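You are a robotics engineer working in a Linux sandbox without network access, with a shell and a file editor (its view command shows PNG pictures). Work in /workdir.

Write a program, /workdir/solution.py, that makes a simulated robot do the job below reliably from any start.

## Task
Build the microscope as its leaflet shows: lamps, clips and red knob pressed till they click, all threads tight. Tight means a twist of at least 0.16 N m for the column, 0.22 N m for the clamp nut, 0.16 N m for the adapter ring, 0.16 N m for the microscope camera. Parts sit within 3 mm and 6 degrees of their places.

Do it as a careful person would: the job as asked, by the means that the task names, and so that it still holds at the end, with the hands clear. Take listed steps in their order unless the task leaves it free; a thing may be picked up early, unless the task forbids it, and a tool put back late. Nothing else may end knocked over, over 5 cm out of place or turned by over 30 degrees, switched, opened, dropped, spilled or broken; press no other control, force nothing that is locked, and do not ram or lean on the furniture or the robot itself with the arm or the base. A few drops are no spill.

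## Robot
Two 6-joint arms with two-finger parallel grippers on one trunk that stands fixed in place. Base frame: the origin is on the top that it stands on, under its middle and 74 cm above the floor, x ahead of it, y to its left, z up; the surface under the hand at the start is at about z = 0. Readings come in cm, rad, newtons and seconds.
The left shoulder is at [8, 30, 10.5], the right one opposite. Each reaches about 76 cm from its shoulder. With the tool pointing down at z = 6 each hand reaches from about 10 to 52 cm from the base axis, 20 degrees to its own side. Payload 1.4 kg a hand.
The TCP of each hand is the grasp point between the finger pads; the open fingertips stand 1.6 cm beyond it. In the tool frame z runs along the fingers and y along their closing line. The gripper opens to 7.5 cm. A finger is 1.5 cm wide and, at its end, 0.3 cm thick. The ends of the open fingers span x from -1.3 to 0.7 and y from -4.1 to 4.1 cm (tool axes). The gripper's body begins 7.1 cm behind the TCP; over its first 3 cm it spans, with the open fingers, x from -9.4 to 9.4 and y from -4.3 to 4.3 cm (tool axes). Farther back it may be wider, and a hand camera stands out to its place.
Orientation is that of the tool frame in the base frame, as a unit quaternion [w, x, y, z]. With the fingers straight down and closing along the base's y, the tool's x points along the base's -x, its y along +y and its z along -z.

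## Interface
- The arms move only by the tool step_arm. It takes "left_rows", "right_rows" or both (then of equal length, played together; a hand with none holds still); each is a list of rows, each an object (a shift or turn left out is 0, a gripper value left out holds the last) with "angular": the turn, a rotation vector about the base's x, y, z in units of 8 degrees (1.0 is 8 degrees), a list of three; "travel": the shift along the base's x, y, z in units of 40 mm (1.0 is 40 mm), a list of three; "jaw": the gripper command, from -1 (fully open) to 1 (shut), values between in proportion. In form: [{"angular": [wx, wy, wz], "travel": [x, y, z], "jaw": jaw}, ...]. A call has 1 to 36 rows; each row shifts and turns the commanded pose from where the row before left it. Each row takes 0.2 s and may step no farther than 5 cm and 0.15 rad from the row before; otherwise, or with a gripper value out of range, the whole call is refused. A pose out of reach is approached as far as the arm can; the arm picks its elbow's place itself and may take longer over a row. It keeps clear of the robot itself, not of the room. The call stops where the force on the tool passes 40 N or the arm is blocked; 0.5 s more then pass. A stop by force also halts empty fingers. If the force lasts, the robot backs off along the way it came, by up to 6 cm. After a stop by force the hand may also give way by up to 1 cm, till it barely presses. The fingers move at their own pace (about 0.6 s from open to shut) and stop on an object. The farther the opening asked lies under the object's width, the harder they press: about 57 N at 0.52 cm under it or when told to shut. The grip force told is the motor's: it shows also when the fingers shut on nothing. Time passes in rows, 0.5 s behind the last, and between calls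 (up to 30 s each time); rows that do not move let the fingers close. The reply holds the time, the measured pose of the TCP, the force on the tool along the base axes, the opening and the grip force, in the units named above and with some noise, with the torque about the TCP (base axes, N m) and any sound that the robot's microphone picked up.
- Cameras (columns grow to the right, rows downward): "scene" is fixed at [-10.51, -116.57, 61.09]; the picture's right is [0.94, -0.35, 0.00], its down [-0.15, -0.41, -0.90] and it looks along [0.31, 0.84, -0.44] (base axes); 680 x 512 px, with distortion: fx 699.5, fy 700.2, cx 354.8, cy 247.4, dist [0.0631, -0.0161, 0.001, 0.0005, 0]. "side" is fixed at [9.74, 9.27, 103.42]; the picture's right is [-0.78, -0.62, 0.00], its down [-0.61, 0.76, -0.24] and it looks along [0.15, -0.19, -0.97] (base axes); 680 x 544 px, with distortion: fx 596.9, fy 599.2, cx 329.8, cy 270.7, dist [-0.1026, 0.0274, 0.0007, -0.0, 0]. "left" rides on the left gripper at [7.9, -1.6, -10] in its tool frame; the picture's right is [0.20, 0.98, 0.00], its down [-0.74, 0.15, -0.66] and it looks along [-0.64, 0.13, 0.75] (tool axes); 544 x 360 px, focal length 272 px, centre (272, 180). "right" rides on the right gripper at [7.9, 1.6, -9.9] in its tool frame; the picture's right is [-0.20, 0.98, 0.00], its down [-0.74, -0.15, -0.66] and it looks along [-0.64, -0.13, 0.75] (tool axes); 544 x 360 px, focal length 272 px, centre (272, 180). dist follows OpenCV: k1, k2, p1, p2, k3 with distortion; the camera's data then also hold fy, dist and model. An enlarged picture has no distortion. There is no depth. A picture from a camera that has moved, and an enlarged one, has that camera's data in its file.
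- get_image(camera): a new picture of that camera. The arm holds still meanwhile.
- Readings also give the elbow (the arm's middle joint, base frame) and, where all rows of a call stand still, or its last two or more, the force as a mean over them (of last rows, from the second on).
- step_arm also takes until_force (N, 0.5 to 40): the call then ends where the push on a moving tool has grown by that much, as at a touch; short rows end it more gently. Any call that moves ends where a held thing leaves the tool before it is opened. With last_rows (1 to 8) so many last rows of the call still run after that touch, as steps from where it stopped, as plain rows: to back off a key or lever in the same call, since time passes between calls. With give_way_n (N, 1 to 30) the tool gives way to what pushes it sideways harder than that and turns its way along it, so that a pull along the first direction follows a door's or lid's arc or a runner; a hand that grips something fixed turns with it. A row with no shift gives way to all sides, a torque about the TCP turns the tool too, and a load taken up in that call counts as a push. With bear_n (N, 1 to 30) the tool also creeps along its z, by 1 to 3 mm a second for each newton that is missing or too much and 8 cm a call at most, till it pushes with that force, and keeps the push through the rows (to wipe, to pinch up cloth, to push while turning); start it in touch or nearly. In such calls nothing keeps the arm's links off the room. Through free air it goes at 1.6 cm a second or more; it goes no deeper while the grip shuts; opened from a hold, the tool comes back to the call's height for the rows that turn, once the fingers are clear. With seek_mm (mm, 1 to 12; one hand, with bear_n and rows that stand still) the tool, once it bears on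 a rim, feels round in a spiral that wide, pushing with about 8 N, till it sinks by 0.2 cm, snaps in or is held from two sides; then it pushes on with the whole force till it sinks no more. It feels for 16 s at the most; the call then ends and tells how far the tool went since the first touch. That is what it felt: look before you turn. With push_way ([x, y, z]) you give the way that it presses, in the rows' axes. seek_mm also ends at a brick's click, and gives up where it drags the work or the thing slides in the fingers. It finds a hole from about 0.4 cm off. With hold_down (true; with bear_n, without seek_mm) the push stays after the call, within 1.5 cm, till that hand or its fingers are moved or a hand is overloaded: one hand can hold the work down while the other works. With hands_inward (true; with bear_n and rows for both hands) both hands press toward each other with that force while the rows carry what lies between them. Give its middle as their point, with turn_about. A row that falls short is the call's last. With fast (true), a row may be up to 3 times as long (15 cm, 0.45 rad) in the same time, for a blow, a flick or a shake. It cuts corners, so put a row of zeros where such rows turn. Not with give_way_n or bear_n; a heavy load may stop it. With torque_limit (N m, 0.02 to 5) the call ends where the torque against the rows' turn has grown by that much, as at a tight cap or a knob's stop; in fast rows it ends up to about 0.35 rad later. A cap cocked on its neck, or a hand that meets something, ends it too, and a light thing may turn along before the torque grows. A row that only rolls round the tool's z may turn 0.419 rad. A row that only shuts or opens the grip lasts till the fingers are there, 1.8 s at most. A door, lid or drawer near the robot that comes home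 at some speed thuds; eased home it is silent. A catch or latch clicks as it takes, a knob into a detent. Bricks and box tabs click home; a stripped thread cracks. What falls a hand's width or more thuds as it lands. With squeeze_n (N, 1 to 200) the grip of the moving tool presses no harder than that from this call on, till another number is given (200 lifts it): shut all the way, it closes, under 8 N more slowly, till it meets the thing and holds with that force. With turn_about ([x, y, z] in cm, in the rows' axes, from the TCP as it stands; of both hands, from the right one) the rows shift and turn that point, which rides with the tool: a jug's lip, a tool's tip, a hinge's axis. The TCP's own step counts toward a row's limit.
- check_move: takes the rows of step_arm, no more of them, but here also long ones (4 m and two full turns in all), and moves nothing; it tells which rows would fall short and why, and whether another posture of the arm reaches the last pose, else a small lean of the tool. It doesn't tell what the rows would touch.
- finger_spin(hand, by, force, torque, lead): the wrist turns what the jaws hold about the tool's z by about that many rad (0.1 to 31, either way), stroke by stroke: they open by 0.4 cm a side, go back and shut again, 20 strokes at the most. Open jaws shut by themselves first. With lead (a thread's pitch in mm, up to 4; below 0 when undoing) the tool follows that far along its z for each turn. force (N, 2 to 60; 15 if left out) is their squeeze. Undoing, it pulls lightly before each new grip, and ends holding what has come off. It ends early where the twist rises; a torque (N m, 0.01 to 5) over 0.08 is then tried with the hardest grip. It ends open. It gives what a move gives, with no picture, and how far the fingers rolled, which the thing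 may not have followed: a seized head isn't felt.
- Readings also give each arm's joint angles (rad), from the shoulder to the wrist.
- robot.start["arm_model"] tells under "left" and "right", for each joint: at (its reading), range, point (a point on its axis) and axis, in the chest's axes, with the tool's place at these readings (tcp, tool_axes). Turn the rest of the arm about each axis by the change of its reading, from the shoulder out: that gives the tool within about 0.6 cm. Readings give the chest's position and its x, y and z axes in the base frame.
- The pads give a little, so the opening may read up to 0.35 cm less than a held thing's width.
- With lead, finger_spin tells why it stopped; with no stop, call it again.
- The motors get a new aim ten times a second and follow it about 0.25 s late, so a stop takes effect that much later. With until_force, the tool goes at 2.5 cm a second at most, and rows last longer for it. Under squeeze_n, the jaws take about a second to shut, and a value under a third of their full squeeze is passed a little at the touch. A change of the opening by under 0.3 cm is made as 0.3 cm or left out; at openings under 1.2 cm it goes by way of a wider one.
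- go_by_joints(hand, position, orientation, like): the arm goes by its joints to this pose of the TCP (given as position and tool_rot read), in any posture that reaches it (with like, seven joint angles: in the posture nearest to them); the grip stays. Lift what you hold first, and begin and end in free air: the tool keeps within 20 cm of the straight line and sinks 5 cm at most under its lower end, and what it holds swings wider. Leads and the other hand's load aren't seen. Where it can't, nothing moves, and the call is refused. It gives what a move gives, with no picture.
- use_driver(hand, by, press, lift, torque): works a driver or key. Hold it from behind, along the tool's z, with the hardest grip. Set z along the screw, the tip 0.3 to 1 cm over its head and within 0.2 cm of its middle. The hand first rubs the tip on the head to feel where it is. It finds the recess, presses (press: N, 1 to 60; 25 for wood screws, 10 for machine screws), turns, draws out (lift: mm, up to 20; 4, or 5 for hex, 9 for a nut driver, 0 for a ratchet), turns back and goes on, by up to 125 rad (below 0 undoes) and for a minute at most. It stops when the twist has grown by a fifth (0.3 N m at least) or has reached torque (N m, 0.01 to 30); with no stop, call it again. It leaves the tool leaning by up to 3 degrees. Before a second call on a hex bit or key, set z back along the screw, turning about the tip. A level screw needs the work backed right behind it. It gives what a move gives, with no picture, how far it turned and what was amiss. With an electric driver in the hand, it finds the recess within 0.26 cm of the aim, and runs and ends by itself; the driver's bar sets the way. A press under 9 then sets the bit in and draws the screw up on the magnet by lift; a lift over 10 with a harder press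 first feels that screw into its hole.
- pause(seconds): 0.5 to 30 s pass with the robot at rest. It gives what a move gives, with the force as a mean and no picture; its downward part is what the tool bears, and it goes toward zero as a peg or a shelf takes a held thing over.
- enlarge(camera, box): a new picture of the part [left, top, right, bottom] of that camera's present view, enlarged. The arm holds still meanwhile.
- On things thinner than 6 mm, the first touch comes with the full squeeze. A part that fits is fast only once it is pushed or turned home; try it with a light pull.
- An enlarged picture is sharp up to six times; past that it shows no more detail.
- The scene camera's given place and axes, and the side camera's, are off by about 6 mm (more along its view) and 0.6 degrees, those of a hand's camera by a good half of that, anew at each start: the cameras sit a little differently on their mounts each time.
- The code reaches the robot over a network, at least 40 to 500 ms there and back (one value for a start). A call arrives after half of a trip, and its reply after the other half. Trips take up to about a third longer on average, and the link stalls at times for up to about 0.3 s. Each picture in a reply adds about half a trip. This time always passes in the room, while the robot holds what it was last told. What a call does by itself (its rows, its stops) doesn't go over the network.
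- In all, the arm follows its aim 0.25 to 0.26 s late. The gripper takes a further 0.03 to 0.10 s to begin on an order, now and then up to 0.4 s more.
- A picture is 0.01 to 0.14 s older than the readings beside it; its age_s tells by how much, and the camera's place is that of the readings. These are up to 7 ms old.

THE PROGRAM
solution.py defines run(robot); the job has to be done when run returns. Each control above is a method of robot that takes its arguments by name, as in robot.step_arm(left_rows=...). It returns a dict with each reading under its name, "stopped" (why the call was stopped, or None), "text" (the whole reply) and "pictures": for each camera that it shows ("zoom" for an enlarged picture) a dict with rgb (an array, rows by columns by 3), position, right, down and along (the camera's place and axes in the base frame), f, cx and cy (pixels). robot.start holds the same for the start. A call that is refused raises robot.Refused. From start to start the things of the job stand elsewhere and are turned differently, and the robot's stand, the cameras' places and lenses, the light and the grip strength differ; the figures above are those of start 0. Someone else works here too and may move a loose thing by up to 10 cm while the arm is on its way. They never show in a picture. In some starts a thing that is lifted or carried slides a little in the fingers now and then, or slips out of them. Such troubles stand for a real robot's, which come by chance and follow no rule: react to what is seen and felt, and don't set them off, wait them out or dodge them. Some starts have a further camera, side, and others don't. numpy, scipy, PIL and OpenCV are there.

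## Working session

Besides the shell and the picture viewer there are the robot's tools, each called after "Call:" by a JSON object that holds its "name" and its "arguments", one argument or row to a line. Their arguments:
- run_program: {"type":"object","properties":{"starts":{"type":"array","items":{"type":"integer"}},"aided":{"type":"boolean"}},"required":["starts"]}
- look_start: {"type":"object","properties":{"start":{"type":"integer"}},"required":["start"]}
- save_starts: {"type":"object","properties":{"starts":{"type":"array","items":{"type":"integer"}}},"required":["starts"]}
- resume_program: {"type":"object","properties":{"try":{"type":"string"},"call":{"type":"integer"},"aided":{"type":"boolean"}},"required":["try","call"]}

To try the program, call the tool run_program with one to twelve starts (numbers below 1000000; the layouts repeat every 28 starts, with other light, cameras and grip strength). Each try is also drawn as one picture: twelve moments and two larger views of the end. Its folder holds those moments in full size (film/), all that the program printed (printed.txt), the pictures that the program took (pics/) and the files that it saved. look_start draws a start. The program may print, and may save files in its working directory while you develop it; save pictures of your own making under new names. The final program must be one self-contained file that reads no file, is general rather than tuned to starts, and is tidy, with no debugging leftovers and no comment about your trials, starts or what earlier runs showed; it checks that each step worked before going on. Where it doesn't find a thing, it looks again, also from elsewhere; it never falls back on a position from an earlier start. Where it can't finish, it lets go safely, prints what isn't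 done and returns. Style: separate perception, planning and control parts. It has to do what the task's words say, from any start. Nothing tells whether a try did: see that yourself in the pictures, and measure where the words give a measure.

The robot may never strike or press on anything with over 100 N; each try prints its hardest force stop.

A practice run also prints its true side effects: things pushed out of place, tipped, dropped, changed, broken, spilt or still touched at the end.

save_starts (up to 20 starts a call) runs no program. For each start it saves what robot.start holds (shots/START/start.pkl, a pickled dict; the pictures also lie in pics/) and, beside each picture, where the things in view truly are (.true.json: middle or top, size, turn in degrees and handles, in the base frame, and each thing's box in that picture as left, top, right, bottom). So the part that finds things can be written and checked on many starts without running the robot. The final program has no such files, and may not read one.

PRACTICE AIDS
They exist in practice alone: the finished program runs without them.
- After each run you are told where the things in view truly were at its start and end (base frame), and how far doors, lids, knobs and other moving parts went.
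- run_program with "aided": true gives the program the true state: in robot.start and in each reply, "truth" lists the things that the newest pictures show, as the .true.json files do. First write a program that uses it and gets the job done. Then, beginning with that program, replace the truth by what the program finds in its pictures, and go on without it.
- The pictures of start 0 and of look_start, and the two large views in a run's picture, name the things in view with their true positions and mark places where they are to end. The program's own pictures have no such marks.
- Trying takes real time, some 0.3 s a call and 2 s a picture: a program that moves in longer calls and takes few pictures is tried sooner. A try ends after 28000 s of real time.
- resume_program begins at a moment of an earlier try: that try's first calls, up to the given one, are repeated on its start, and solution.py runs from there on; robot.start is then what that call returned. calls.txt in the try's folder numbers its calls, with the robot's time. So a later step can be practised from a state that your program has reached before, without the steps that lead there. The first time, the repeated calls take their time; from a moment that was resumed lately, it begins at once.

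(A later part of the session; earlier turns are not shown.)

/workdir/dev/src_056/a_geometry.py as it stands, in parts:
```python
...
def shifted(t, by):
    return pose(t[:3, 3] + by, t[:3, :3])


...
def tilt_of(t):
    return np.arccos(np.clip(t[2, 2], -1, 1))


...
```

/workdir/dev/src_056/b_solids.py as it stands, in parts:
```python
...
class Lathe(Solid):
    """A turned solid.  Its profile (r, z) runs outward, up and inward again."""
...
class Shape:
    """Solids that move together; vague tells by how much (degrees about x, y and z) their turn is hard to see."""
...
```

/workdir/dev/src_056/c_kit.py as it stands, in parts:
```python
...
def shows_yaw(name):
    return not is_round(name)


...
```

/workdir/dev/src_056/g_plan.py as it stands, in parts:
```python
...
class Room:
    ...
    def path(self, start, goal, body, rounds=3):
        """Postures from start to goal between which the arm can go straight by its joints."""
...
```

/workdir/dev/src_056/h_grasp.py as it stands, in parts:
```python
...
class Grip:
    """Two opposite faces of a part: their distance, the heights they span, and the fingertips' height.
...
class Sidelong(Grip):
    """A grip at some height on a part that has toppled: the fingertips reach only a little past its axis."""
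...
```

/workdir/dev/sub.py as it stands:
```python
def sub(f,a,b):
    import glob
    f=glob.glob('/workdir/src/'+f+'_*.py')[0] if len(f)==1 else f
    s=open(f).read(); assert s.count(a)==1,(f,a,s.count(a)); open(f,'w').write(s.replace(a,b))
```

```bash
cd /workdir && cat src/d_sight.py; sed -n 1,125p src/b_solids.py
```

```text
from c_kit import *

# =====================================================================================
# Perception, part 1: pictures, and shapes fitted to their edges.
# =====================================================================================


class View:
    """One picture of a hand's camera."""

    def __init__(self, picture, hand, camera, hidden_by=()):
        self.rgb, self.hand, self.camera, self.hidden_by = picture["rgb"], hand, camera, list(hidden_by)
        self.f, self.centre = float(picture["f"]), np.array([picture["cx"], picture["cy"]]) - 0.5
        self.size = np.array(self.rgb.shape[1::-1])
        self.tone = cv2.GaussianBlur(np.log(self.rgb.astype(np.float32) + 25), (0, 0), 0.8)
        self.level = cv2.GaussianBlur(self.rgb.astype(np.float32) / 255, (0, 0), 0.7)

    def reduced(self, times):
        small = cv2.resize(self.rgb, None, fx=1 / times, fy=1 / times, interpolation=cv2.INTER_AREA)
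        cx, cy = (self.centre + 0.5) / times
        return View(dict(rgb=small, f=self.f / times, cx=cx, cy=cy), self.hand, self.camera, self.hidden_by)

    def project(self, points):
        c = apply(inv(self.camera), points)
        return self.centre + self.f * c[..., :2] / np.maximum(c[..., 2:], 1e-3)

    def rays(self, pixels):
        return unit(np.c_[(pixels - self.centre) / self.f, np.ones(len(pixels))]) @ self.camera[:3, :3].T

    def inside(self, pixels, margin=2):
        return ((pixels > margin) & (pixels < self.size - 1 - margin)).all(-1)

    def sample(self, pixels, image=None):
        image = self.tone if image is None else image
        flat = pixels.reshape(-1, 2).astype(np.float32)
        padded = np.vstack([flat, np.zeros((-len(flat) % 1024 or 1024, 2), np.float32)]).reshape(-1, 1024, 2)
        values = cv2.remap(image, padded, None, cv2.INTER_LINEAR, borderMode=cv2.BORDER_REPLICATE)
        return values.reshape(padded.size // 2, -1)[:len(flat)].reshape(*pixels.shape[:-1], values[0, 0].size)

    def motion(self, place, points):
        """How the pixels of a thing's points move with a twist of the thing: (point, 2, 6)."""
        local = inv(self.camera) @ place
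        c = apply(local, points)
        slope = np.zeros((len(c), 2, 3))
        slope[:, 0, 0] = slope[:, 1, 1] = 1
        slope[:, :, 2] = -c[:, :2] / c[:, 2:]
        slope = (slope * self.f / c[:, 2, None, None]) @ local[:3, :3]
        return np.concatenate([slope, np.cross(points[:, None], slope)], axis=2)

    def pixel_size(self, point):
        """The length that a pixel spans at a point."""
        return max(apply(inv(self.camera), point)[2], 5.0) / self.f


class Outline:
    """The edges of a shape that should show in a view, with the colour step expected at each."""

    def __init__(self, view, shape, place, around=(), most=300, rim_only=False):
        eye, scale = view.camera[:3, 3], view.pixel_size(apply(place, shape.middle))
        points, tangents = shape.edges(place, eye, 3.0 * scale)
        keep = np.flatnonzero(view.inside(view.project(apply(place, points)), 4))
        keep = keep[thinned(len(keep), 3 * most)]
        points, tangents = points[keep], tangents[keep]
        world = apply(place, points)
        pixels = view.project(world)
        normals = unit(view.project(world + 0.01 * tangents @ place[:3, :3].T) - pixels)[:, ::-1] * (1, -1)
        probes = np.vstack([pixels + k * normals for k in (0, -1.2, 1.2, -2.6, 2.6)])
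        things = [(shape, place), *around, *view.hidden_by]
        length, which, colour = (a.reshape(5, len(points), *a.shape[1:]) for a in cast(things, eye, view.rays(probes)))
        depth = np.linalg.norm(world - eye, axis=1)
        covered = (which[1:] > 0) & (length[1:] < depth - 0.3 - 6 * scale)
        seen = (length[0] > depth - 0.06 - 2 * scale) & ~covered.any(0)
        tone = np.log(colour + 25)
        step = tone[2] - tone[1]
        steady = (np.abs(tone[3] - tone[1]).max(1) < 0.12) & (np.abs(tone[4] - tone[2]).max(1) < 0.12)
        free = (which[1] < 0) != (which[2] < 0)
        dark = np.where((which[1] < 0)[:, None], colour[2], colour[1]).max(1) < 90
        step[free] = np.where(dark[free, None], np.where(which[1, free] < 0, -0.5, 0.5)[:, None], 0)
        strength = np.linalg.norm(step, axis=1)
        jump = np.abs(np.minimum(length[1], 1e3) - np.minimum(length[2], 1e3)) > 0.6 + 12 * scale
        plain = free if rim_only else free | (strength > 0.2) | jump & (strength > 0.1)
        keep = np.flatnonzero(seen & steady & plain)
        keep = keep[thinned(len(keep), most)]
        self.view, self.points, self.normals = view, points[keep], normals[keep]
        self.firm = (free | (np.abs(colour[2] - colour[1]).max(1) > 40))[keep]
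        self.step = np.where((strength[keep] > 0.45)[:, None], unit(step[keep]), 0)

    def strength(self, change):
        return np.where(self.step.any(1), np.maximum((change * self.step).sum(-1), 0), np.linalg.norm(change, axis=-1))

    def response(self, pixels, width=1.0):
        """How well, from 0 to 1, the picture shows each edge at these pixels (..., edge, 2), give or take a width."""
        across = 0.8 * width * self.normals
        change = self.strength(self.view.sample(pixels + across) - self.view.sample(pixels - across))
        return np.minimum(change / (0.2 * width ** 0.3), 1)

    def match(self, pixels, span):
        """For each edge the offset along its normal of the likeliest step in the picture (nan if none)."""
        offsets = np.arange(-np.ceil(span) - 1, np.ceil(span) + 1.01, 0.5)
        spots = pixels + offsets[:, None, None] * self.normals
        along, level = self.normals[:, ::-1] * (1, -1), self.view.level
        r = self.strength(sum(self.view.sample(spots + k * along + 0.8 * self.normals, level)
                              - self.view.sample(spots + k * along - 0.8 * self.normals, level) for k in (-1, 0, 1)) / 3)
        peak = (r[1:-1] >= r[:-2]) & (r[1:-1] > r[2:]) & (r[1:-1] > 0.022)
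        near = np.exp(-0.5 * (offsets[1:-1, None] / (0.6 * span + 0.5)) ** 2)
        merit = np.where(peak, np.sqrt(np.minimum(r[1:-1], 0.25)) * near, 0)
        best, column = merit.argmax(0) + 1, np.arange(len(pixels))
        a, b, c = r[best - 1, column], r[best, column], r[best + 1, column]
        found = offsets[best] + 0.25 * (a - c) / np.minimum(a - 2 * b + c, -1e-9)
        return np.where(merit.max(0) > 0, found, np.nan)


def thinned(count, most):
    return np.linspace(0, count - 1, min(count, most)).astype(int)


class Fit:
    """A shape's place as a picture shows it, starting from a guess and the guess's covariance.

    place is the result, information and pull its weight and gradient as twists of the shape, share the part
    of its edges that were found, and surprise how far it lies from the guess in standard deviations."""

    def __init__(self, view, shape, guess, doubt, around=(), rim_only=False):
        self.view, self.place, self.share, self.count, self.surprise = view, guess, 0.0, 0, 0.0
        scale = view.pixel_size(apply(guess, shape.middle))
        self.tolerance = max(1.0, 0.04 / scale)
        left = self.hunt(shape, doubt, around, rim_only)
        outline = Outline(view, shape, self.place, around, 150, rim_only)
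        if len(outline.points) < 12:
            return
        weight = np.linalg.inv(doubt + 1e-9 * np.eye(6))
        slopes = np.einsum("ni,nij->nj", outline.normals, view.motion(self.place, outline.points))
        span = min(2.5 * np.sqrt(np.einsum("ni,ij,nj->n", slopes, left, slopes).max()), 14)
        for span in np.geomspace(max(span, 3 * self.tolerance), 2 * self.tolerance, 3 if span < 7 else 5):
            outline = Outline(view, shape, self.place, around, 300, rim_only)
            if len(outline.points) < 12:
                return
            offsets = outline.match(view.project(apply(self.place, outline.points)), span)
            slopes = np.einsum("ni,nij->nj", outline.normals, view.motion(self.place, outline.points))
            found, offsets = np.isfinite(offsets), np.nan_to_num(offsets)
            away, x = untwist(inv(guess) @ self.place), np.zeros(6)
            for width in (0.6, 0.4, 0.3, 0.3):
                w = found / (1 + ((offsets - slopes @ x) / (width * span)) ** 2) ** 2 / (0.45 * span) ** 2
                self.information = slopes.T @ (slopes * w[:, None])
                x = np.linalg.solve(self.information + weight, slopes.T @ (w * offsets) - weight @ away)
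            self.place, misses = self.place @ twist(x), offsets - slopes @ x
        self.pull, self.count = slopes.T @ (w * misses), len(misses)
        self.share = np.average(found & (np.abs(misses) < self.tolerance), weights=0.2 + 0.8 * outline.firm)
        self.surprise = np.sqrt((away + x) @ weight @ (away + x))
        self.blur(shape, scale)

    def hunt(self, shape, doubt, around, rim_only):
        """Try the outline at the places that the doubt allows, from coarse to fine; tells the doubt that is left."""
        for _ in range(4):
            values, vectors = np.linalg.eigh(doubt)
            root = vectors * np.sqrt(np.maximum(values, 0))
            outline = Outline(self.view, shape, self.place, around, 100, rim_only)
            if len(outline.points) < 12:
                break
            slopes = np.einsum("ni,nij->nj", outline.normals, self.view.motion(self.place, outline.points)) @ root
            _, gains, ways = np.linalg.svd(slopes / np.sqrt(len(slopes)), full_matrices=False)
            if gains[0] < 1.3 * self.tolerance:
                break
            step = 1.3
            while np.prod(1 + 2 * np.floor(3.2 * gains / step)) > 9000:
                step *= 1.15
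            counts = np.floor(3.2 * gains / step)
            grid = np.stack(np.meshgrid(*[np.arange(-n, n + 1) * step / gain for n, gain in zip(counts, gains + 1e-9)]), -1)
            grid = grid.reshape(-1, 6)[(grid.reshape(-1, 6) ** 2).sum(1) < 13]
            twists = grid @ ways @ root.T
            turns = Rotation.from_rotvec(twists[:, 3:]).as_matrix()
            pixels = self.view.project(apply(self.place, outline.points @ turns.transpose(0, 2, 1) + twists[:, None, :3]))
            merit = outline.response(pixels, max(1.0, 0.55 * step)).mean(1) - 0.008 * (grid ** 2).sum(1)
            self.place = self.place @ twist(twists[merit.argmax()])
            root = root @ ways.T * np.minimum(1, 0.6 * step / (gains + 1e-9))
            doubt = root @ root.T
        return doubt

    def blur(self, shape, scale):
        """Allow for errors that all edges share: those of the shape's measures and of the picture's sharpness."""
        sight = shape.middle - apply(inv(self.place), self.view.camera[:3, 3])
        slack = np.hypot(0.012, 0.12 * scale)
        floor = np.diag(np.repeat([slack, 1.3 * slack / shape.reach], 3) ** 2)
        floor[:3, :3] += np.outer(sight, sight) * (1.3 * slack / shape.reach) ** 2
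        floor[3:, 3:] += np.diag(shape.vague ** 2)
        about = carry(pose(shape.middle))
        soften = np.linalg.inv(np.eye(6) + self.information @ about @ floor @ about.T)
        self.information, self.pull = soften @ self.information, soften @ self.pull
from a_geometry import *

# =====================================================================================
# Solids: what parts and hands are made of.  Each can be hit by rays, tells its
# distance from points, and lists the edges that an eye at some place would see.
# =====================================================================================

BLACK, SLATE, WHITE, STEEL = (58, 58, 58), (78, 80, 84), (222, 217, 203), (178, 180, 178)
SOOT, PEWTER = (16, 16, 16), (122, 124, 122)
RED, BLUE, BRASS, WOOD = (205, 70, 55), (50, 120, 200), (200, 160, 50), (178, 152, 122)


class Solid:
    def moved(self, place):
        twin = copy(self)
        twin.frame, twin.middle = place @ self.frame, apply(place, self.middle)
        return twin


class Lathe(Solid):
    """A turned solid.  Its profile (r, z) runs outward, up and inward again."""

    def __init__(self, profile, colour, at=(0, 0, 0), turn=None, paint=None):
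        self.frame = pose(at, turn)
        self.profile = p = np.array(profile, float)
        self.start, self.step = p[:-1], np.diff(p, axis=0)
        self.normal = unit(self.step[:, ::-1] * (1, -1))
        self.colour = np.array([(paint or {}).get(i, colour) for i in range(len(p) - 1)], float)
        low, high = p[:, 1].min(), p[:, 1].max()
        self.middle = apply(self.frame, (0, 0, (low + high) / 2))
        self.reach = np.hypot(p[:, 0].max(), (high - low) / 2)

    def hit(self, eye, rays):
        """Length along each ray to the surface, and the normal and colour there."""
        r0, z0 = self.start.T[:, :, None]
        dr, dz = self.step.T[:, :, None]
        dz = np.where(np.abs(dz) < 1e-3, 1e-3, dz)
        slope = dr / dz
        level = r0 + slope * (eye[2] - z0)
        a = rays[:, 0] ** 2 + rays[:, 1] ** 2 - (slope * rays[:, 2]) ** 2
        b = rays[:, :2] @ eye[:2] - level * slope * rays[:, 2]
        c = eye[0] ** 2 + eye[1] ** 2 - level ** 2
        with np.errstate(invalid="ignore", divide="ignore"):
            root = np.sqrt(b * b - a * c)
            t = np.stack([(-b - root) / a, (-b + root) / a])
            s = (eye[2] + t * rays[:, 2] - z0) / dz
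            t = np.where((s >= 0) & (s <= 1) & (t > 0), t, np.inf).min(0)
        face, t = t.argmin(0), t.min(0)
        outward = unit((eye + np.where(np.isfinite(t), t, 0)[:, None] * rays)[:, :2])
        return t, np.c_[outward * self.normal[face, :1], self.normal[face, 1]], self.colour[face]

    def distance(self, points):
        p = np.c_[np.hypot(points[:, 0], points[:, 1]), points[:, 2]][:, None] - self.start
        s = np.clip((p * self.step).sum(2) / (self.step ** 2).sum(1), 0, 1)
        d = np.linalg.norm(p - s[..., None] * self.step, axis=2).min(1)
        with np.errstate(invalid="ignore", divide="ignore"):
            s = p[..., 1] / self.step[:, 1]
            crossings = ((p[..., 1] > 0) != (p[..., 1] > self.step[:, 1])) & (s * self.step[:, 0] > p[..., 0])
        return np.where(crossings.sum(1) % 2 == 1, -d, d)

    def edges(self, eye, spacing):
        """Points on rims and outlines, and the edges' directions there."""
        points, tangents = [], []
        for r, z in np.unique(self.profile[self.profile[:, 0] > 0.05], axis=0):
            count = int(np.clip(2 * np.pi * r / spacing, 8, 400))
            a = (np.arange(count) + 0.5) * 2 * np.pi / count
            points.append(np.c_[r * np.cos(a), r * np.sin(a), np.full(count, z)])
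            tangents.append(np.c_[-np.sin(a), np.cos(a), np.zeros(count)])
        away, bearing = np.hypot(eye[0], eye[1]), np.arctan2(eye[1], eye[0])
        for (r, z), (dr, dz), (nr, nz) in zip(self.start, self.step, self.normal):
            c = (r - nz / nr * (eye[2] - z)) / (away + 1e-9) if nr > 0.2 else 2.0
            count = int(round(np.hypot(dr, dz) / spacing))
            if abs(c) < 1 and count:
                s = (np.arange(count) + 0.5) / count
                for a in (bearing - np.arccos(c), bearing + np.arccos(c)):
                    out = np.array([np.cos(a), np.sin(a), 0])
                    points.append(np.outer(r + s * dr, out) + np.outer(z + s * dz, EZ))
                    tangents.append(np.tile(unit(dr * out + dz * EZ), (count, 1)))
        return np.vstack(points), np.vstack(tangents)

    def skin(self, spacing):
        """Points all over the surface."""
        points = []
        for start, step in zip(self.start, self.step):
            for s in np.linspace(0, 1, 2 + int(np.hypot(*step) / spacing)):
                r, z = start + s * step
                a = np.linspace(0, 2 * np.pi, 1 + int(np.ceil(2 * np.pi * r / spacing)), endpoint=False)
                points.append(np.c_[r * np.cos(a), r * np.sin(a), np.full(len(a), z)])
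        return np.vstack(points)


class Hull(Solid):
    """A convex solid with flat faces."""

    def __init__(self, corners, colour):
        self.frame = np.eye(4)
        self.corners = corners = np.array(corners, float)
        hull = ConvexHull(corners)
        self.triangles = corners[hull.simplices]
        self.planes = np.unique(hull.equations.round(6), axis=0)
        self.colour = np.array(colour, float)
        self.middle = (corners.min(0) + corners.max(0)) / 2
        self.reach = np.linalg.norm(corners - self.middle, axis=1).max()
        normals = hull.equations[:, :3]
        self.lines = [(*corners[np.delete(hull.simplices[i], k)], normals[i], normals[j])
                      for i, beside in enumerate(hull.neighbors) for k, j in enumerate(beside)
                      if j > i and normals[i] @ normals[j] < 0.99999]

    def hit(self, eye, rays):
        slope = self.planes[:, :3] @ rays.T
        t = -(self.planes @ np.r_[eye, 1])[:, None] / np.where(np.abs(slope) < 1e-12, 1e-12, slope)
        enter = np.where(slope <= -1e-12, t, -np.inf)
        face, enter, leave = enter.argmax(0), enter.max(0), np.where(slope > -1e-12, t, np.inf).min(0)
        return (np.where((enter < leave) & (enter > 0), enter, np.inf), self.planes[face, :3],
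                np.tile(self.colour, (len(rays), 1)))

    def distance(self, points):
        return (points @ self.planes[:, :3].T + self.planes[:, 3]).max(1)

    def edges(self, eye, spacing):
        points, tangents = [np.zeros((0, 3))], [np.zeros((0, 3))]
        for a, b, first, second in self.lines:
            facing = int(first @ (eye - a) > 0) + int(second @ (eye - a) > 0)
            count = int(np.linalg.norm(b - a) / spacing + 0.7)
            if count and (facing == 1 or facing == 2 and first @ second < 0.8):
```

View /workdir/v/a.png

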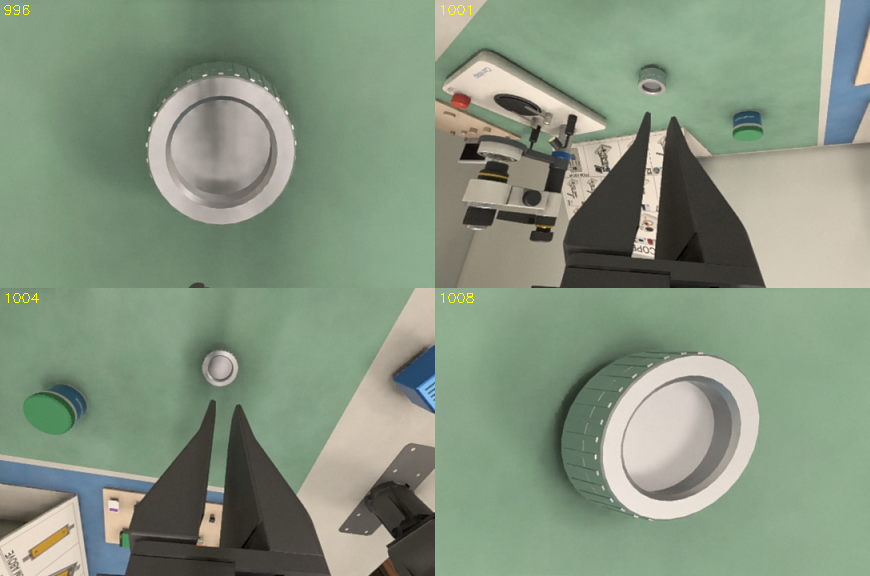

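```bash
cd /workdir && sed -n 125,236p src/b_solids.py; cat src/e_belief.py | sed -n 1,191p
```

```text
            if count and (facing == 1 or facing == 2 and first @ second < 0.8):
                points.append(a + np.outer((np.arange(count) + 0.5) / count, b - a))
                tangents.append(np.tile(unit(b - a), (count, 1)))
        return np.vstack(points), np.vstack(tangents)

    def skin(self, spacing):
        points = []
        for a, b, c in self.triangles:
            n = 1 + int(max(np.linalg.norm(b - a), np.linalg.norm(c - a), np.linalg.norm(c - b)) / spacing * 1.5)
            points += [a + (b - a) * i / n + (c - a) * j / n for i in range(n + 1) for j in range(n + 1 - i)]
        points = np.array(points)
        first = np.unique(np.round(points / spacing), axis=0, return_index=True)[1]
        return np.vstack([self.corners, points[first]])


def box(x, y, z, colour):
    return Hull([(a, b, c) for a in x for b in y for c in z], colour)


def slab(x, y, z, corner, colour, bevel=0.0):
    """A box with rounded upright edges."""
    arc = np.linspace(0, np.pi / 2, 5)
    levels = [(z[0], corner), (z[1] - bevel, corner), (z[1], corner - bevel)][:3 if bevel else 2]
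    return Hull([(a + sa * (r * np.cos(t) - corner), b + sb * (r * np.sin(t) - corner), c)
                 for a, sa in zip(x, (-1, 1)) for b, sb in zip(y, (-1, 1)) for t in arc for c, r in levels], colour)


def pebble(half, z, corner, colour):
    """A square box that is rounded all over."""
    arc, inner = np.linspace(0, np.pi / 2, 4), np.array([half, half, (z[1] - z[0]) / 2]) - corner
    ball = corner * np.array([(np.cos(a) * np.cos(b), np.sin(a) * np.cos(b), np.sin(b)) for a in arc for b in arc])
    return Hull(np.vstack([(inner + ball) * signs + EZ * np.mean(z) for signs in product((-1, 1), repeat=3)]), colour)


def rod(radius, z, colour, at=(0, 0), bevel=0.0):
    top = [(radius, z[1] - bevel), (radius - bevel, z[1])] if bevel else [(radius, z[1])]
    return Lathe([(0, z[0]), (radius, z[0]), *top, (0, z[1])], colour, (*at, 0))


def tube(bore, radius, z, colour, at=(0, 0), bevel=0.0):
    top = [(bore + bevel, z[1]), (bore, z[1] - bevel)] if bevel else [(bore, z[1])]
    return Lathe([(bore, z[0]), (radius, z[0]), (radius, z[1]), *top, (bore, z[0])], colour, (*at, 0))


def wire(a, b, radius, colour):
    length, frame = np.linalg.norm(np.subtract(b, a)), frame_along(a, b)
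    return Lathe([(0, 0), (radius, 0), (radius, length), (0, length)], colour, a, frame[:3, :3])


class Shape:
    """Solids that move together; vague tells by how much (degrees about x, y and z) their turn is hard to see."""

    def __init__(self, *solids, vague=(0, 0, 0)):
        self.solids, self.vague = solids, np.array(vague) * DEG
        middles = np.array([s.middle for s in solids])
        reaches = np.array([s.reach for s in solids])[:, None]
        self.middle = ((middles - reaches).min(0) + (middles + reaches).max(0)) / 2
        self.reach = (np.linalg.norm(middles - self.middle, axis=1) + reaches[:, 0]).max()
        self.skins = {}

    def skin(self, spacing=0.5):
        if spacing not in self.skins:
            points = np.vstack([apply(s.frame, s.skin(spacing)) for s in self.solids])
            self.skins[spacing] = points[np.unique(np.round(points / spacing * 2), axis=0, return_index=True)[1]]
        return self.skins[spacing]

    def distance(self, place, points, limit):
        """Least distance from the points; anything beyond the limit is told as the limit."""
        points = points[np.linalg.norm(points - apply(place, self.middle), axis=1) < self.reach + limit]
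        points, least = apply(inv(place), points), limit
        for solid in self.solids if len(points) else ():
            near = points[np.linalg.norm(points - solid.middle, axis=1) < solid.reach + least]
            if len(near):
                least = min(least, solid.distance(apply(inv(solid.frame), near)).min())
        return least

    def edges(self, place, eye, spacing):
        points, tangents = [], []
        for solid in self.solids:
            p, t = solid.edges(apply(inv(place @ solid.frame), eye), spacing)
            points.append(apply(solid.frame, p))
            tangents.append(t @ solid.frame[:3, :3].T)
        return np.vstack(points), np.vstack(tangents)


def cast(things, eye, rays):
    """Follow unit rays into (shape, place) pairs: length, index of the thing hit (or -1), lit colour."""
    length, which, colour = np.full(len(rays), np.inf), np.full(len(rays), -1), np.zeros((len(rays), 3))

    def toward(middle, reach, among):
        offset = middle - eye
        slack = offset @ offset - reach * reach
        return among if slack <= 0 else among[rays[among] @ offset > np.sqrt(slack)]

    for index, (shape, place) in enumerate(things):
        bundle = toward(apply(place, shape.middle), shape.reach, np.arange(len(rays)))
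        for solid in shape.solids if len(bundle) else ():
            some = toward(apply(place, solid.middle), solid.reach, bundle)
            if len(some):
                frame = place @ solid.frame
                t, normal, paint = solid.hit(apply(inv(frame), eye), rays[some] @ frame[:3, :3])
                nearer = t < length[some]
                light = 0.62 + 0.38 * (normal[nearer] @ frame[2, :3])
                some = some[nearer]
                length[some], which[some], colour[some] = t[nearer], index, paint[nearer] * light[:, None]
    return length, which, colour


def share_seen(eye, points, things):
    """The part of some points that no thing hides from an eye."""
    depth = np.linalg.norm(points - eye, axis=1)
    return (cast(things, eye, (points - eye) / depth[:, None])[0] > depth - 0.3).mean()
from d_sight import *

# =====================================================================================
# Perception, part 2: one Kalman filter over the arms' errors and the places of things.
# =====================================================================================


def spread(shift, turn, about=(0, 0, 0)):
    """Covariance of a twist about a point, from standard deviations (cm, degrees), each one number or three."""
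    root = carry(pose(about)) * np.r_[np.broadcast_to(shift, 3), np.broadcast_to(turn, 3) * DEG]
    return root @ root.T


class ArmError:
    """True joint angles less read ones: offsets, sag under weight, play, and a rest that drifts with posture."""

    DRIFT = np.array([0.05, 0.05, 0.05, 0.08, 0.08, 0.08]) * DEG
    DOUBT = np.r_[np.array([1.2, 1.5, 1.5, 2.0, 2.0, 2.0, 0.1, 0.15, 0.5, 0.5, 0.1, 0.05, 0.05]) * DEG, DRIFT]
    FREE_JOINTS = [0, 4, 5]

    def __init__(self, hand):
        self.hand, self.q, self.side_of_play = hand, None, np.zeros(6)
        self.x = np.zeros(len(self.DOUBT))

    def terms(self, q):
        eye = np.eye(6)
        return np.c_[eye, np.diag(gravity_torques(self.hand, q))[:, 1:5],
                     np.diag(-self.side_of_play)[:, self.FREE_JOINTS], eye]

    def true_joints(self, q=None):
        q = self.q if q is None else q
        return q + self.terms(q) @ self.x

    def read_joints(self, true):
        q = true - self.terms(true) @ self.x
        return true - self.terms(q) @ self.x

    def slopes(self):
        _, points, axes = chain(self.hand, self.true_joints())
        return np.c_[np.cross(points, axes), axes].T @ self.terms(self.q)


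class Belief:
    """Frames hang on each other, on the table (None) or on a wrist (the hand's name)."""

    def __init__(self):
        self.cov, self.slots = np.zeros((0, 0)), {}
        self.local, self.parent, self.lost = {}, {}, set()
        self.errors = {hand: ArmError(hand) for hand in SIDE}
        self.opening = dict.fromkeys(SIDE, OPEN)
        for hand in SIDE:
            self.renew(hand, np.diag(ArmError.DOUBT ** 2))
            self.put(hand + " fingers", np.eye(4), spread(0.04, 0.1), hand)
            self.put(hand + " eye", CAMERA_MOUNT[hand], spread((0.19, 0.19, 0.42), 0.25), hand)
        for name in ON_TABLE:
            self.put(name, np.eye(4), spread(1, 1))
            self.forget(name)
        for name, local in ON_TRAY.items():
            self.put(name, local, spread((0.15, 0.15, 0.03), 2.5 if "lamp" in name else (0.5, 0.5, 2.5)), "tray")

    def renew(self, name, cov):
        if name not in self.slots:
            self.slots[name] = slice(len(self.cov), len(self.cov) + len(cov))
            self.cov = np.pad(self.cov, (0, len(cov)))
        slot = self.slots[name]
        self.cov[slot], self.cov[:, slot] = 0, 0
        self.cov[slot, slot] = cov

    def put(self, name, local, doubt, parent=None):
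        """Set a frame afresh on its parent."""
        self.renew(name, doubt)
        self.local[name], self.parent[name] = local, parent
        self.lost.discard(name)

    def hang(self, name, parent):
        """Hang a frame on another parent where it is."""
        change = self.slopes(name, parent)
        self.local[name], self.parent[name] = inv(self.place(parent)) @ self.place(name), parent
        slot = self.slots[name]
        self.cov[slot] = change @ self.cov
        self.cov[:, slot] = self.cov @ change.T

    def loosen(self, name, doubt):
        self.cov[self.slots[name], self.slots[name]] += doubt

    def forget(self, name):
        self.local[name], self.parent[name] = self.place(name), None
        self.lost.add(name)

    def knows(self, name):
        return self.root(name) not in self.lost

    def names(self):
        return [name for name in self.local if kind(name) in SHAPES and self.knows(name)]

    def riders(self, name):
        """The things that hang on a thing, also by way of others."""
        children = [child for child, parent in self.parent.items() if parent == name and kind(child) in SHAPES]
        return children + [rider for child in children for rider in self.riders(child)]

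    def with_fittings(self, name):
        """The shape of a thing together with the low things on it."""
        fittings = [(shape_of(rider), self.local[rider]) for rider in self.riders(name) if self.parent[rider] == name]
        return Shape(*shape_of(name).solids, *[solid.moved(local) for shape, local in fittings for solid in shape.solids
                                               if apply(local, shape.skin(1.0))[:, 2].max() < 7.8])

    def lineage(self, name):
        """A frame and all that it hangs on, down to a thing on the table or a hand."""
        return [name] if name in SIDE or self.parent[name] is None else [name, *self.lineage(self.parent[name])]

    def root(self, name):
        return self.lineage(name)[-1]

    def clashing(self, shape, place):
        """The known things that a shape would run into."""
        skin = apply(place, shape.skin(1.0))
        return [name for name in self.names() if shape_of(name).distance(self.place(name), skin, 0) < -0.25]

    def held(self, hand):
        return [name for name in self.names() if self.root(name) == hand]

    def things(self, leave_out=()):
        return [(shape_of(name), self.place(name)) for name in self.names() if name not in leave_out]

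    def hand_things(self, hand, tool=None, opening=None):
        tool = self.place(hand + " fingers") if tool is None else tool
        opening = round(self.opening[hand] if opening is None else opening, 1)
        return [(fingers_shape(opening), tool), (palm_shape(opening), tool)]

    def arm_things(self, hand, q=None, opening=None):
        q = self.errors[hand].true_joints() if q is None else q
        tool = chain(hand, q)[0]
        return [*self.hand_things(hand, tool, opening), (camera_shape(hand), tool), *link_things(hand, q)]

    def place(self, name):
        if name is None:
            return np.eye(4)
        if name in SIDE:
            return chain(name, self.errors[name].true_joints())[0]
        return self.place(self.parent[name]) @ self.local[name]

    def world_slopes(self, name):
        slopes = np.zeros((6, len(self.cov)))
        while name is not None and name not in SIDE:
            slopes[:, self.slots[name]] = carry(self.place(name))
            name = self.parent[name]
        if name is not None:
            slopes[:, self.slots[name]] = self.errors[name].slopes()
        return slopes

    def slopes(self, name, seen_from):
        """How the state moves a frame against another one, as a twist of the first."""
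        return carry(inv(self.place(name))) @ (self.world_slopes(name) - self.world_slopes(seen_from))

    def doubt(self, name, seen_from):
        slopes = self.slopes(name, seen_from)
        return slopes @ self.cov @ slopes.T

    def read_joints(self, hand, q):
        error = self.errors[hand]
        if error.q is not None and np.abs(q - error.q).max() < 0.0015:
            return
        if error.q is not None:
            error.side_of_play = np.clip(error.side_of_play + (q - error.q) / (0.15 * DEG), -1, 1)
            kept = np.exp(-np.abs(q - error.q) / 0.25 - np.abs(q - error.q).max() / 0.6)
            rows = np.arange(self.slots[hand].stop - 6, self.slots[hand].stop)
            error.x[-6:] *= kept
            self.cov[rows] *= kept[:, None]
            self.cov[:, rows] *= kept
            self.cov[rows, rows] += (1 - kept ** 2) * ArmError.DRIFT ** 2 + (q != error.q) * 0.0003 ** 2
        error.q = q

    def shift(self, x):
        for name, slot in self.slots.items():
            if name in SIDE:
                self.errors[name].x += x[slot]
            else:
                self.local[name] = self.local[name] @ twist(x[slot])

    def fuse(self, name, seen_from, relative, information, pull=np.zeros(6)):
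        """Take in a measurement of a frame's place in another frame."""
        total = np.zeros(len(self.cov))
        for _ in range(3):
            slopes = self.slopes(name, seen_from)
            miss = untwist(inv(self.place(name)) @ self.place(seen_from) @ relative) + slopes @ total
            gain = self.cov @ slopes.T @ np.linalg.inv(np.eye(6) + information @ slopes @ self.cov @ slopes.T)
            step = gain @ (information @ miss + pull) - total
            self.shift(step)
            total += step
        self.cov = self.cov - gain @ information @ slopes @ self.cov
        self.cov = (self.cov + self.cov.T) / 2
```

```bash
cd /workdir && python - <<'E'
import sys; sys.path.insert(0,'dev')
from sub import sub
sub('f','''        inner = np.flatnonzero(cv2.erode(np.uint8(own), near) & even)
''','''        inner = np.flatnonzero(next(mask for mask in (cv2.erode(np.uint8(own), near) & even, own, ~own) if mask.any()))
''')
sub('c','''"knob": Shape(rod(1.11, (0, 1.67), RED, bevel=0.14)),''','''"knob": Shape(Lathe([(0, 1.1), (0.33, 1.1), (0.33, 0.15), (0.48, 0), (1.11, 0), (1.11, 1.53), (0.97, 1.67), (0, 1.67)],
                        RED, paint={0: SOOT, 1: SOOT})),''')
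sub('c','''"adapter": Shape(Lathe([(0, 0), (1.78, 0), (1.78, 1.78), (1.2, 1.78), (1.2, 2.23), (1.09, 2.35), (0.88, 2.35),
                            (0, 2.35)], PEWTER, paint={6: SOOT})),''','''"adapter": Shape(Lathe([(0, 0.62), (1.22, 0.62), (1.22, 0.11), (1.33, 0), (1.78, 0), (1.78, 1.78), (1.2, 1.78),
                            (1.2, 2.23), (1.09, 2.35), (0.88, 2.35), (0, 2.35)], PEWTER, paint={0: STEEL, 3: STEEL, 9: SOOT})),''')
sub('h','''[Grip(3.0, (0, 0.28), -0.3)], slide=0.9, lift=0.5, sag=(0, 6.5)),''','''[Grip(3.0, (0, 0.28), -0.3), Grip(3.0, (0, 0.28), 0.01, cost=2)], slide=0.9, lift=0.5,
                      sag=(0, 6.5)),''')
E
python dev/lg.py 056.62 1305 1420 -q | cut -c1-160 | head -60; cat src/i_control.py | sed -n 1,192p
```

```text
1307 sized up monitor [np.True_, np.False_, np.True_] [ 38.13 -28.23 1.35] [-.16 -.99 -. ]
1309 TAKE monitor right 4.93 .00 -.35 (3.5, -3.575)
1314 at grasp [ .01 -.05 -.04 -.33 -.33 -.03]
1315 width 7.14 7.15
1317 in hand True [ .07 -.09 -.02 -.19 -.59 -.38] force [ .3 -.1 -1.3]
1317 DETOUR [ 24. -18. .72] .00 None
1323 aside [ .01 -.09 -.05 -.25 .17 .27]
1328 TAKE monitor right 18.93 .00 -.35 (3.5, -3.575)
1334 at grasp [-.03 -.06 . .14 -.14 -.11]
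1335 width 7.14 7.15
1337 in hand True [ .1 .05 -.04 .67 -.72 -.41] force [ .7 -.4 -2.7]
1337 DETOUR [ 24. -18. .72] .00 None
1343 aside [ .04 -.05 -.02 -.13 .04 .38]
1348 TAKE monitor right -30.07 .00 -.35 (-3.5, -3.575)
1354 at grasp [-. -.05 -.04 .15 .22 -.07]
1355 width 7.14 7.15
1357 in hand True [ .18 .14 .06 3.33 -.15 2.46] force [ 3.1 .6 -3.1]
1357 TROUBLE no hold in which the monitor can be put home
1357 SAVED trouble1357 wall 4162 cpu 366
1360 DETOUR [ 24. -18. .72] -30.00 None
1367 aside [-. .4 -.03 .07 -.21 .04]
1374 TAKE monitor left 21.86 .00 -.35 (-3.5, -3.575)
1381 at grasp [ .07 -.03 .07 .03 -.11 .09]
1382 width 7.14 7.15
1384 in hand True [ .06 .04 -.02 -.2 .05 .14] force [-1.2 1.1 -1.9]
1384 DETOUR [20. -2. .72] -60.00 None
1390 aside [ .1 .04 .06 -.17 .11 .39]
1395 TAKE monitor left 21.86 .00 -.35 (3.5, -3.575)
1403 at grasp [.13 .02 .01 .06 .34 .1 ]
1404 width 7.14 7.15
1406 in hand True [ .08 .05 .04 -.25 .5 .13] force [-.5 -.5 -2.8]
1406 DETOUR [16. 6. .72] -90.00 None
1412 aside [ .23 .09 .1 .12 -.3 .26]
1416 TROUBLE no hold in which the monitor can be put home
1416 SAVED trouble1416 wall 4316 cpu 409
from h_grasp import *

# =====================================================================================
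# Control: the arms' moves.  Poses are true ones and are turned into readings here.
# =====================================================================================

STIFFNESS = np.array([80.0, 80.0, 80.0, 10.0, 10.0, 10.0])
MOST_TRIM = np.array([0.9, 0.9, 1.3, 0.05, 0.05, 0.05])


def offset(a, b):
    """Shift and turn from pose b to pose a, along the base's axes."""
    return np.r_[a[:3, 3] - b[:3, 3], rotvec(a[:3, :3] @ b[:3, :3].T)]


def row(a, b):
    return {"travel": ((b[:3, 3] - a[:3, 3]) / 4).tolist(),
            "angular": (rotvec(b[:3, :3] @ a[:3, :3].T) / (8 * DEG)).tolist()}


def in_steps(poses, step, turn):
    """The poses, filled in so that each lies within a step and a turn of the one before."""
    fine = poses[:1]
    for a, b in zip(poses, poses[1:]):
        distance, angle = gap(a, b)
        count = int(max(distance / step, angle / min(turn, 0.145))) + 1
        fine += [blend(a, b, (i + 1) / count) for i in range(count)]
    return fine


class Arm:
    """The joints are springs: aim is the pose that they pull toward, trim makes up for their friction."""

    def __init__(self, robot, belief, hand):
        self.robot, self.belief, self.hand, self.error = robot, belief, hand, belief.errors[hand]
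        self.reply, self.clicks = None, 0
        self.read(robot.start)
        self.aim, self.trim, self.weight = self.reading, np.zeros(6), 0.0

    def read(self, reply):
        self.reply = reply
        self.clicks += bool(re.search(r"heard:.*(snap|click)", reply["text"]))
        for hand in SIDE:
            if hand + "_joint angles" in reply:
                self.belief.read_joints(hand, np.delete(reply[hand + "_joint angles"], 2))
                self.belief.opening[hand] = float(np.clip(reply[hand + "_finger_gap"], 0, OPEN))

    @property
    def joints(self):
        return self.error.true_joints()

    @property
    def tool(self):
        return self.belief.place(self.hand)

    @property
    def reading(self):
        return chain(self.hand, self.error.q)[0]

    @property
    def force(self):
        return np.array(self.reply.get(self.hand + "_mean force", self.reply[self.hand + "_ft_force"]))

    def twist(self, about):
        """The torque (N m) that resists a clockwise turn about an upright axis through a point."""
        return self.reply[self.hand + "_ft_torque"][2] + np.cross(self.tool[:3, 3] - about, self.reply[self.hand + "_ft_force"])[2] / 100

    def aim_for(self, q, push=0.0):
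        """The aim that brings the arm to a posture and has it push straight down there (N)."""
        q = self.error.read_joints(q) + (push - self.weight) * weight_torques(self.hand, q) / STIFFNESS
        aim = chain(self.hand, q)[0]
        trimmed = joints_for(self.hand, pose(aim[:3, 3] + self.trim[:3], rot(self.trim[3:]) @ aim[:3, :3]))
        return chain(self.hand, np.clip(q if trimmed is None else trimmed, JOINT_LOW + 0.005, JOINT_HIGH - 0.005))[0]

    def send(self, aims, step=4.8, turn=0.145, rest=0, opening=None, **options):
        """Set the fingers and lead the aim through some poses; tells why the arm was stopped, or None."""
        aims = in_steps([self.aim, *aims], step, turn)
        aims = aims[:opening is not None] + aims + aims[-1:] * rest
        for first in range(0, len(aims) - 1, 36):
            some = aims[first:first + 37]
            rows = [row(a, b) for a, b in zip(some, some[1:])]
            if opening is not None and first == 0:
                rows[0] = {"jaw": float(1 - 2 * opening / OPEN)}
            try:
                self.read(self.robot.step_arm(**{self.hand + "_rows": rows}, **options))
            except self.robot.Refused as refusal:
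                return f"the move was refused ({refusal})"
            self.aim = some[-1]
            if self.reply["stopped"]:
                self.aim, self.trim = self.reading, np.zeros(6)
                return self.reply["stopped"]
            short = re.search(r"out of reach.*?row (\d+): (.*?); short by ([\d.]+) cm and ([\d.]+) rad", self.reply["text"])
            if short:
                last, asked = some[int(short[1]) - 1:int(short[1]) + 1]
                distance, angle = gap(last, asked)
                self.aim = blend(asked, last, min(1, (float(short[3]) + 20 * float(short[4])) / (distance + 20 * angle + 1e-6)))
                if "at its end" in short[2]:
                    self.leave_limits()
                return short[2]
        return None

    def leave_limits(self):
        """An aim beyond a joint's end holds the arm fast, unless a single row turns the hand all the way back."""
        here, inside = self.reading, chain(self.hand, np.clip(self.error.q, JOINT_LOW + 0.1, JOINT_HIGH - 0.1))[0]
        self.aim = in_steps([here, pose(here[:3, 3], inside[:3, :3])], 1, 0.145)[1]
        with suppress(self.robot.Refused):
            self.read(self.robot.step_arm(**{self.hand + "_rows": [row(here, self.aim)]}))

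    def follow(self, path, room, body):
        """Go along a path of postures, slowly where there is little room."""
        aims, pace, self.trim = [], 0.8, np.zeros(6)
        for a, b in zip(path, path[1:]):
            length, s = room.sweep(a, b, body), 0.0
            turn = sum(gap(*[chain(self.hand, a + t * (b - a))[0] for t in ts])[1] for ts in ((0, 0.5), (0.5, 1)))
            while s < 1:
                clear = room.clearance(a + s * (b - a), body, 4.0)
                pace = np.clip(min(pace + 1.0, 0.7 + 0.9 * clear, 1.0 + 0.6 * (1 - s) * length), 0.8, 4.0)
                s = min(1.0, s + min(pace / length, 0.12 / (turn + 1e-6)))
                aims.append(self.aim_for(a + s * (b - a)))
        return self.send(aims)

    def go(self, goal, room, rounds=3):
        """Go to a posture by a free path.  Where an empty hand comes to rest tells where the robot truly aims."""
        body = room.body()
        stopped = self.follow(room.path(self.joints, goal, body, rounds), room, body)
        if stopped:
            raise (NoWay if "other arm" in stopped else Trouble)(f"the {self.hand} arm was stopped on its way: {stopped}")
        if not self.belief.held(self.hand):
            self.aim = blend(self.aim, self.reading, 0.5)

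    def posture(self, tool):
        q = joints_for(self.hand, tool)
        if q is None:
            raise Trouble(f"out of the {self.hand} arm's reach")
        return q

    def line(self, *tools, step=1.0, push=0.0, **options):
        """Go straight through some tool poses."""
        stopped = self.send([self.aim_for(self.posture(tool), push) for tool in tools], step, 0.08 * step, **options)
        if stopped:
            raise Trouble(f"the {self.hand} hand was stopped: {stopped}")

    def correct(self, tool, gain=0.9):
        """Aim beyond a pose by as much as friction has kept the arm from it."""
        self.trim = np.zeros(6)
        trim = offset(self.aim, self.aim_for(self.joints)) - (1 - gain) * offset(tool, self.tool)
        self.trim = np.clip(trim, -MOST_TRIM, MOST_TRIM)
        self.line(tool, step=0.7)

    def relax(self):
        """Stop pushing and bearing, and stay."""
        self.weight, self.trim = 0.0, np.zeros(6)
        self.send([self.aim_for(self.joints)], step=1.2)

    def wiggle(self, tool, radius, push):
        """Feel round in a widening spiral."""
        radii = np.arange(0.2, radius, 0.8 * radius ** 0.5 / 36)
        spiral = [r * np.array([np.cos(i), np.sin(i), 0]) for i, r in enumerate(radii)]
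        self.line(*[shifted(tool, by) for by in spiral], tool, push=push, step=1.5, rest=1)

    def settle(self, tool, within=0.1, tries=3, skew=0.8 * DEG):
        self.line(tool, step=0.7)
        for _ in range(tries):
            distance, angle = gap(self.tool, tool)
            if distance > within or angle > skew:
                self.correct(tool)

    def approach(self, tool):
        """Settle at a pose, or at least near it."""
        with suppress(Trouble):
            self.settle(tool, 0.12)
        if gap(self.tool, tool)[0] > 0.7:
            raise Trouble(f"the {self.hand} hand doesn't get to its hold")

    def bear(self, q, start, end):
        """Raise or lower the downward push that the arm makes in a posture."""
        pushes = np.linspace(start, end, 2 + int(abs(end - start) / 2.5))[1:]
        return self.send([self.aim_for(q, push) for push in pushes], rest=3)

    def rock(self, tool, about, angle, push):
        """Keep up a push while the hand leans round a point in a narrow cone."""
        cone = [turned(tool, angle * np.array([np.cos(a), np.sin(a), 0]), about) for a in np.arange(9) * np.pi / 4]
        postures = [joints_for(self.hand, leaning) for leaning in (*cone, tool)]
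        return self.send([self.aim_for(q, push) for q in postures if q is not None], 0.5, 0.03, rest=2)

    def open(self, opening):
        if abs(opening - self.belief.opening[self.hand]) > 0.15:
            self.send([], opening=opening)

    def shut(self, force=200):
        self.send([], opening=0, squeeze_n=force)
        return self.belief.opening[self.hand]
```

```bash
cd /workdir && python - <<'E'
import sys; sys.path.insert(0,'dev')
from sub import sub
sub('h','''        lying = sorted([rest for rest in rests if 0.7 < tilt_of(rest) < 1.9], key=lambda rest: -rest[2, :3] @ up)[:1]
        raised = [shifted(rest, EZ * FLOORS["base"][2]) for rest in standing + lying * shows_yaw(self.name)]
        return standing + (lying + raised) * self.is_lying
''','''        lying = sorted([rest for rest in rests if 0.7 < tilt_of(rest) < 1.9], key=lambda rest: -rest[2, :3] @ up)
        raised = [shifted(rest, EZ * FLOORS["base"][2]) for rest in standing + lying[:1] * shows_yaw(self.name)]
        return standing + (lying[:1] + raised + lying[1:] * (self.name in ("monitor", "camera"))) * self.is_lying
''')
sub('h','''    "knob": [Sidelong(2.22, 1.0)],''','''    "knob": [Sidelong(2.22, 1.0), Sidelong(2.22, 0.4, spare=True)],''')
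sub('h','''    "ring light": [Sidelong(5.6, 1.5)],
    "nut": [Sidelong(3.6, 1.5)],''','''    "ring light": [Sidelong(5.6, 1.5), Sidelong(5.6, 0.6, spare=True)],
    "screen bracket": [Grip(1.76, (-1.15, 1.15), -0.5, (x, side * 0.88), 0, spare=True, tipped=side * 90)
                       for x in (7, 10, 13) for side in (-1, 1)],
    "nut": [Sidelong(3.6, 1.5), Sidelong(2.38, 0.4, spare=True)],''')
sub('h','''    "adapter": [Sidelong(3.6, 0.9)],''','''    "adapter": [Sidelong(3.6, 0.9), Sidelong(3.6, 0.5, spare=True)],''')
E
(python t70.py monitor 3 1 2 5; python t70.py knob 3; python t70.py adapter 3 ) > o1.txt 2>&1 &
(python t70.py "screen bracket" 3; python t70.py nut 2; python t70.py "ring light" 2;  python t70.py camera 2 1 5 9) > o2.txt 2>&1; wait; cat o1.txt o2.txt
```

```text
monitor 1 [-0. -1. -0.]
    table89,z5(3.3)w7.2 13s
    table89,z5(3.6)w7.2 9s
    table89,z5(3.5)w7.2 2s
monitor 2 [-0.  1. -0.]
    hand(3.0)w7.2 9s
    hand(3.0)w7.2 9s
    hand(3.5)w7.2 2s
monitor 5 [ 0. -0.  1.]
    NOPICK NOPICK NOPICK NOPICK NOPICK NOPICK 4s
    NOPICK NOPICK NOPICK NOPICK NOPICK NOPICK 4s
    NOPICK NOPICK NOPICK NOPICK NOPICK NOPICK 4s
knob 1 [ 1. -0. -0.]
    NOPICK NOWAY2 move lamp bracket table89,z1(8.5)w2.2 33s
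    table89,z1(10.9)w2.2 5s
    table89,z1(6.9)w2.2 6s
knob 2 [ 0. -0.  1.]
    NOPICK NOPICK move spacer NOPICK move lamp bracket NOPICK move lens NOPICK move screen bracket FAILS(157) NOPICK 36s
    NOPICK NOPICK move lamp bracket NOPICK move spacer NOPICK move lamp bracket NOPICK move lamp bracket NOPICK 29s
    NOPICK NOPICK move lamp bracket NOPICK move screen bracket NOPICK move screen bracket NOPICK move screen bracket NOPICK 35s
adapter 1 [ 1. -0. -0.]
    D8(1.1)w3.6 7s
    D8(2.1)w3.6 3s
    D8(1.3)w3.6 5s
adapter 2 [ 0. -0.  1.]
    NOWAY25 NOWAY48 NOWAY39 NOWAY50 NOWAY39 NOWAY49 41s
    NOWAY22 NOWAY44 move camera NOWAY39 NOWAY46 NOWAY35 NOWAY43 46s
    NOWAY18 NOWAY35 table89,z2(6.6)w3.6 20s
screen bracket 1 [0.04 1.   0.  ]
    table90,z2(1.8)w1.8 7s
    table90,z2(1.4)w1.8 5s
    hand(2.5)w1.8 5s
screen bracket 2 [ 0.04 -1.    0.  ]
    table90,z2(1.3)w1.8 7s
    table90,z2(2.4)w1.8 3s
    table90,z2(1.4)w1.8 3s
screen bracket 3 [ 0. -0.  1.]
    NOPICK NOPICK move lens NOPICK NOPICK NOPICK NOPICK 8s
    NOPICK NOPICK move lens NOPICK move lens NOPICK move lens NOPICK move lens NOPICK 16s
    NOPICK NOPICK move lens NOPICK NOPICK NOPICK NOPICK 8s
nut 1 [ 0.79 -0.   -0.61]
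    D8(0.9)w3.6 6s
    D8(1.5)w3.6 2s
nut 2 [ 1. -0. -0.]
    D8(1.4)w3.6 3s
    NOPICK NOPICK move camera D4(2.5)w3.6 13s
nut 3 [ 0. -0.  1.]
    NOPICK NOPICK move camera NOPICK move adapter NOPICK move lens NOPICK NOPICK 23s
    NOPICK NOPICK move camera NOPICK move lens NOPICK move adapter NOPICK NOPICK 24s
ring light 1 [ 1. -0. -0.]
    D5(1.9)w5.6 5s
    D7(2.9)w5.6 2s
ring light 2 [ 0. -0.  1.]
    NOWAY7 NOWAY7 move focus arm NOWAY8 NOWAY9 NOWAY7 NOWAY9 38s
    NOWAY1 NOWAY1 move focus arm NOWAY8 move monitor NOWAY8 move monitor NOWAY7 move monitor NOWAY8 48s
camera 1 [-0.82 -0.   -0.58]
    D8(1.1)w4.8 5s
    D8(0.7)w4.8 1s
camera 5 [-1. -0. -0.]
    D8(0.9)w4.8 1s
    D8(1.0)w4.8 0s
camera 9 [ 0. -0.  1.]
    NOWAY5 NOWAY8 NOWAY5 NOWAY8 table89,z2(6.0)w4.8 36s
    NOWAY3 NOWAY7 NOWAY3 NOWAY6 table89,z2(6.0)w4.8 33s
```

```bash
cd /workdir && diff -rq src dev/src_056; cat dev/build.py; cat src/HEAD.txt; cat dev/probe.py
```

```text
Files src/c_kit.py and dev/src_056/c_kit.py differ
Files src/f_find.py and dev/src_056/f_find.py differ
Files src/h_grasp.py and dev/src_056/h_grasp.py differ
"""python dev/build.py [OUT]: join src/*.py into one file without the logging"""
import ast,glob,re,sys
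out=[]
for f in sorted(glob.glob('/workdir/src/[a-z]_*.py')):
    s=open(f).read(); L=s.split('\n'); drop=set()
    for n in ast.walk(ast.parse(s)):
        kill=(isinstance(n,ast.Expr) and isinstance(n.value,ast.Call) and getattr(n.value.func,'id','') in('log','checkpoint')
              or isinstance(n,ast.FunctionDef) and n.name in('log','checkpoint')
              or isinstance(n,ast.Assign) and getattr(n.targets[0],'id','')=='SHOW'
              or isinstance(n,ast.ImportFrom) and re.match('[a-z]_',n.module))
        if kill: drop|=set(range(n.lineno-1,n.end_lineno))
    out.append('\n'.join(l for i,l in enumerate(L) if i not in drop).strip('\n'))
head=open('/workdir/src/HEAD.txt').read().strip('\n')
s=re.sub(r'\n{4,}','\n\n\n',head+'\n\n'+'\n\n\n'.join(out)+'\n')
s=s.replace('def __init__(self, robot, belief=None):','def __init__(self, robot):').replace('super().__init__(robot, belief)','super().__init__(robot)').replace('belief or Belief()','Belief()')
ast.parse(s); assert 'SHOW' not in s and not re.search(r'(?<![.\w])log\(',s)
open(sys.argv[1] if len(sys.argv)>1 else '/workdir/solution.py','w').write(s); print(len(s.split('\n')),'lines')
"""Builds the microscope kit with two arms and the cameras on their hands.

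Perception fits models of the parts to the edges in the pictures and keeps the places of all things, together with the
errors of the arms' readings, in one Kalman filter.  Planning picks holds, viewpoints and free paths from that belief.
Control leads the soft arms along them.  The job puts the parts home in the leaflet's order, checks each by sight,
sound or twist, and looks and tries again where a step has not come off."""
import sys; sys.path.insert(0,'/workdir/dev')
from devrun import *
def run(robot):
    b=Builder(start(robot)); guard(b,b.build)
```

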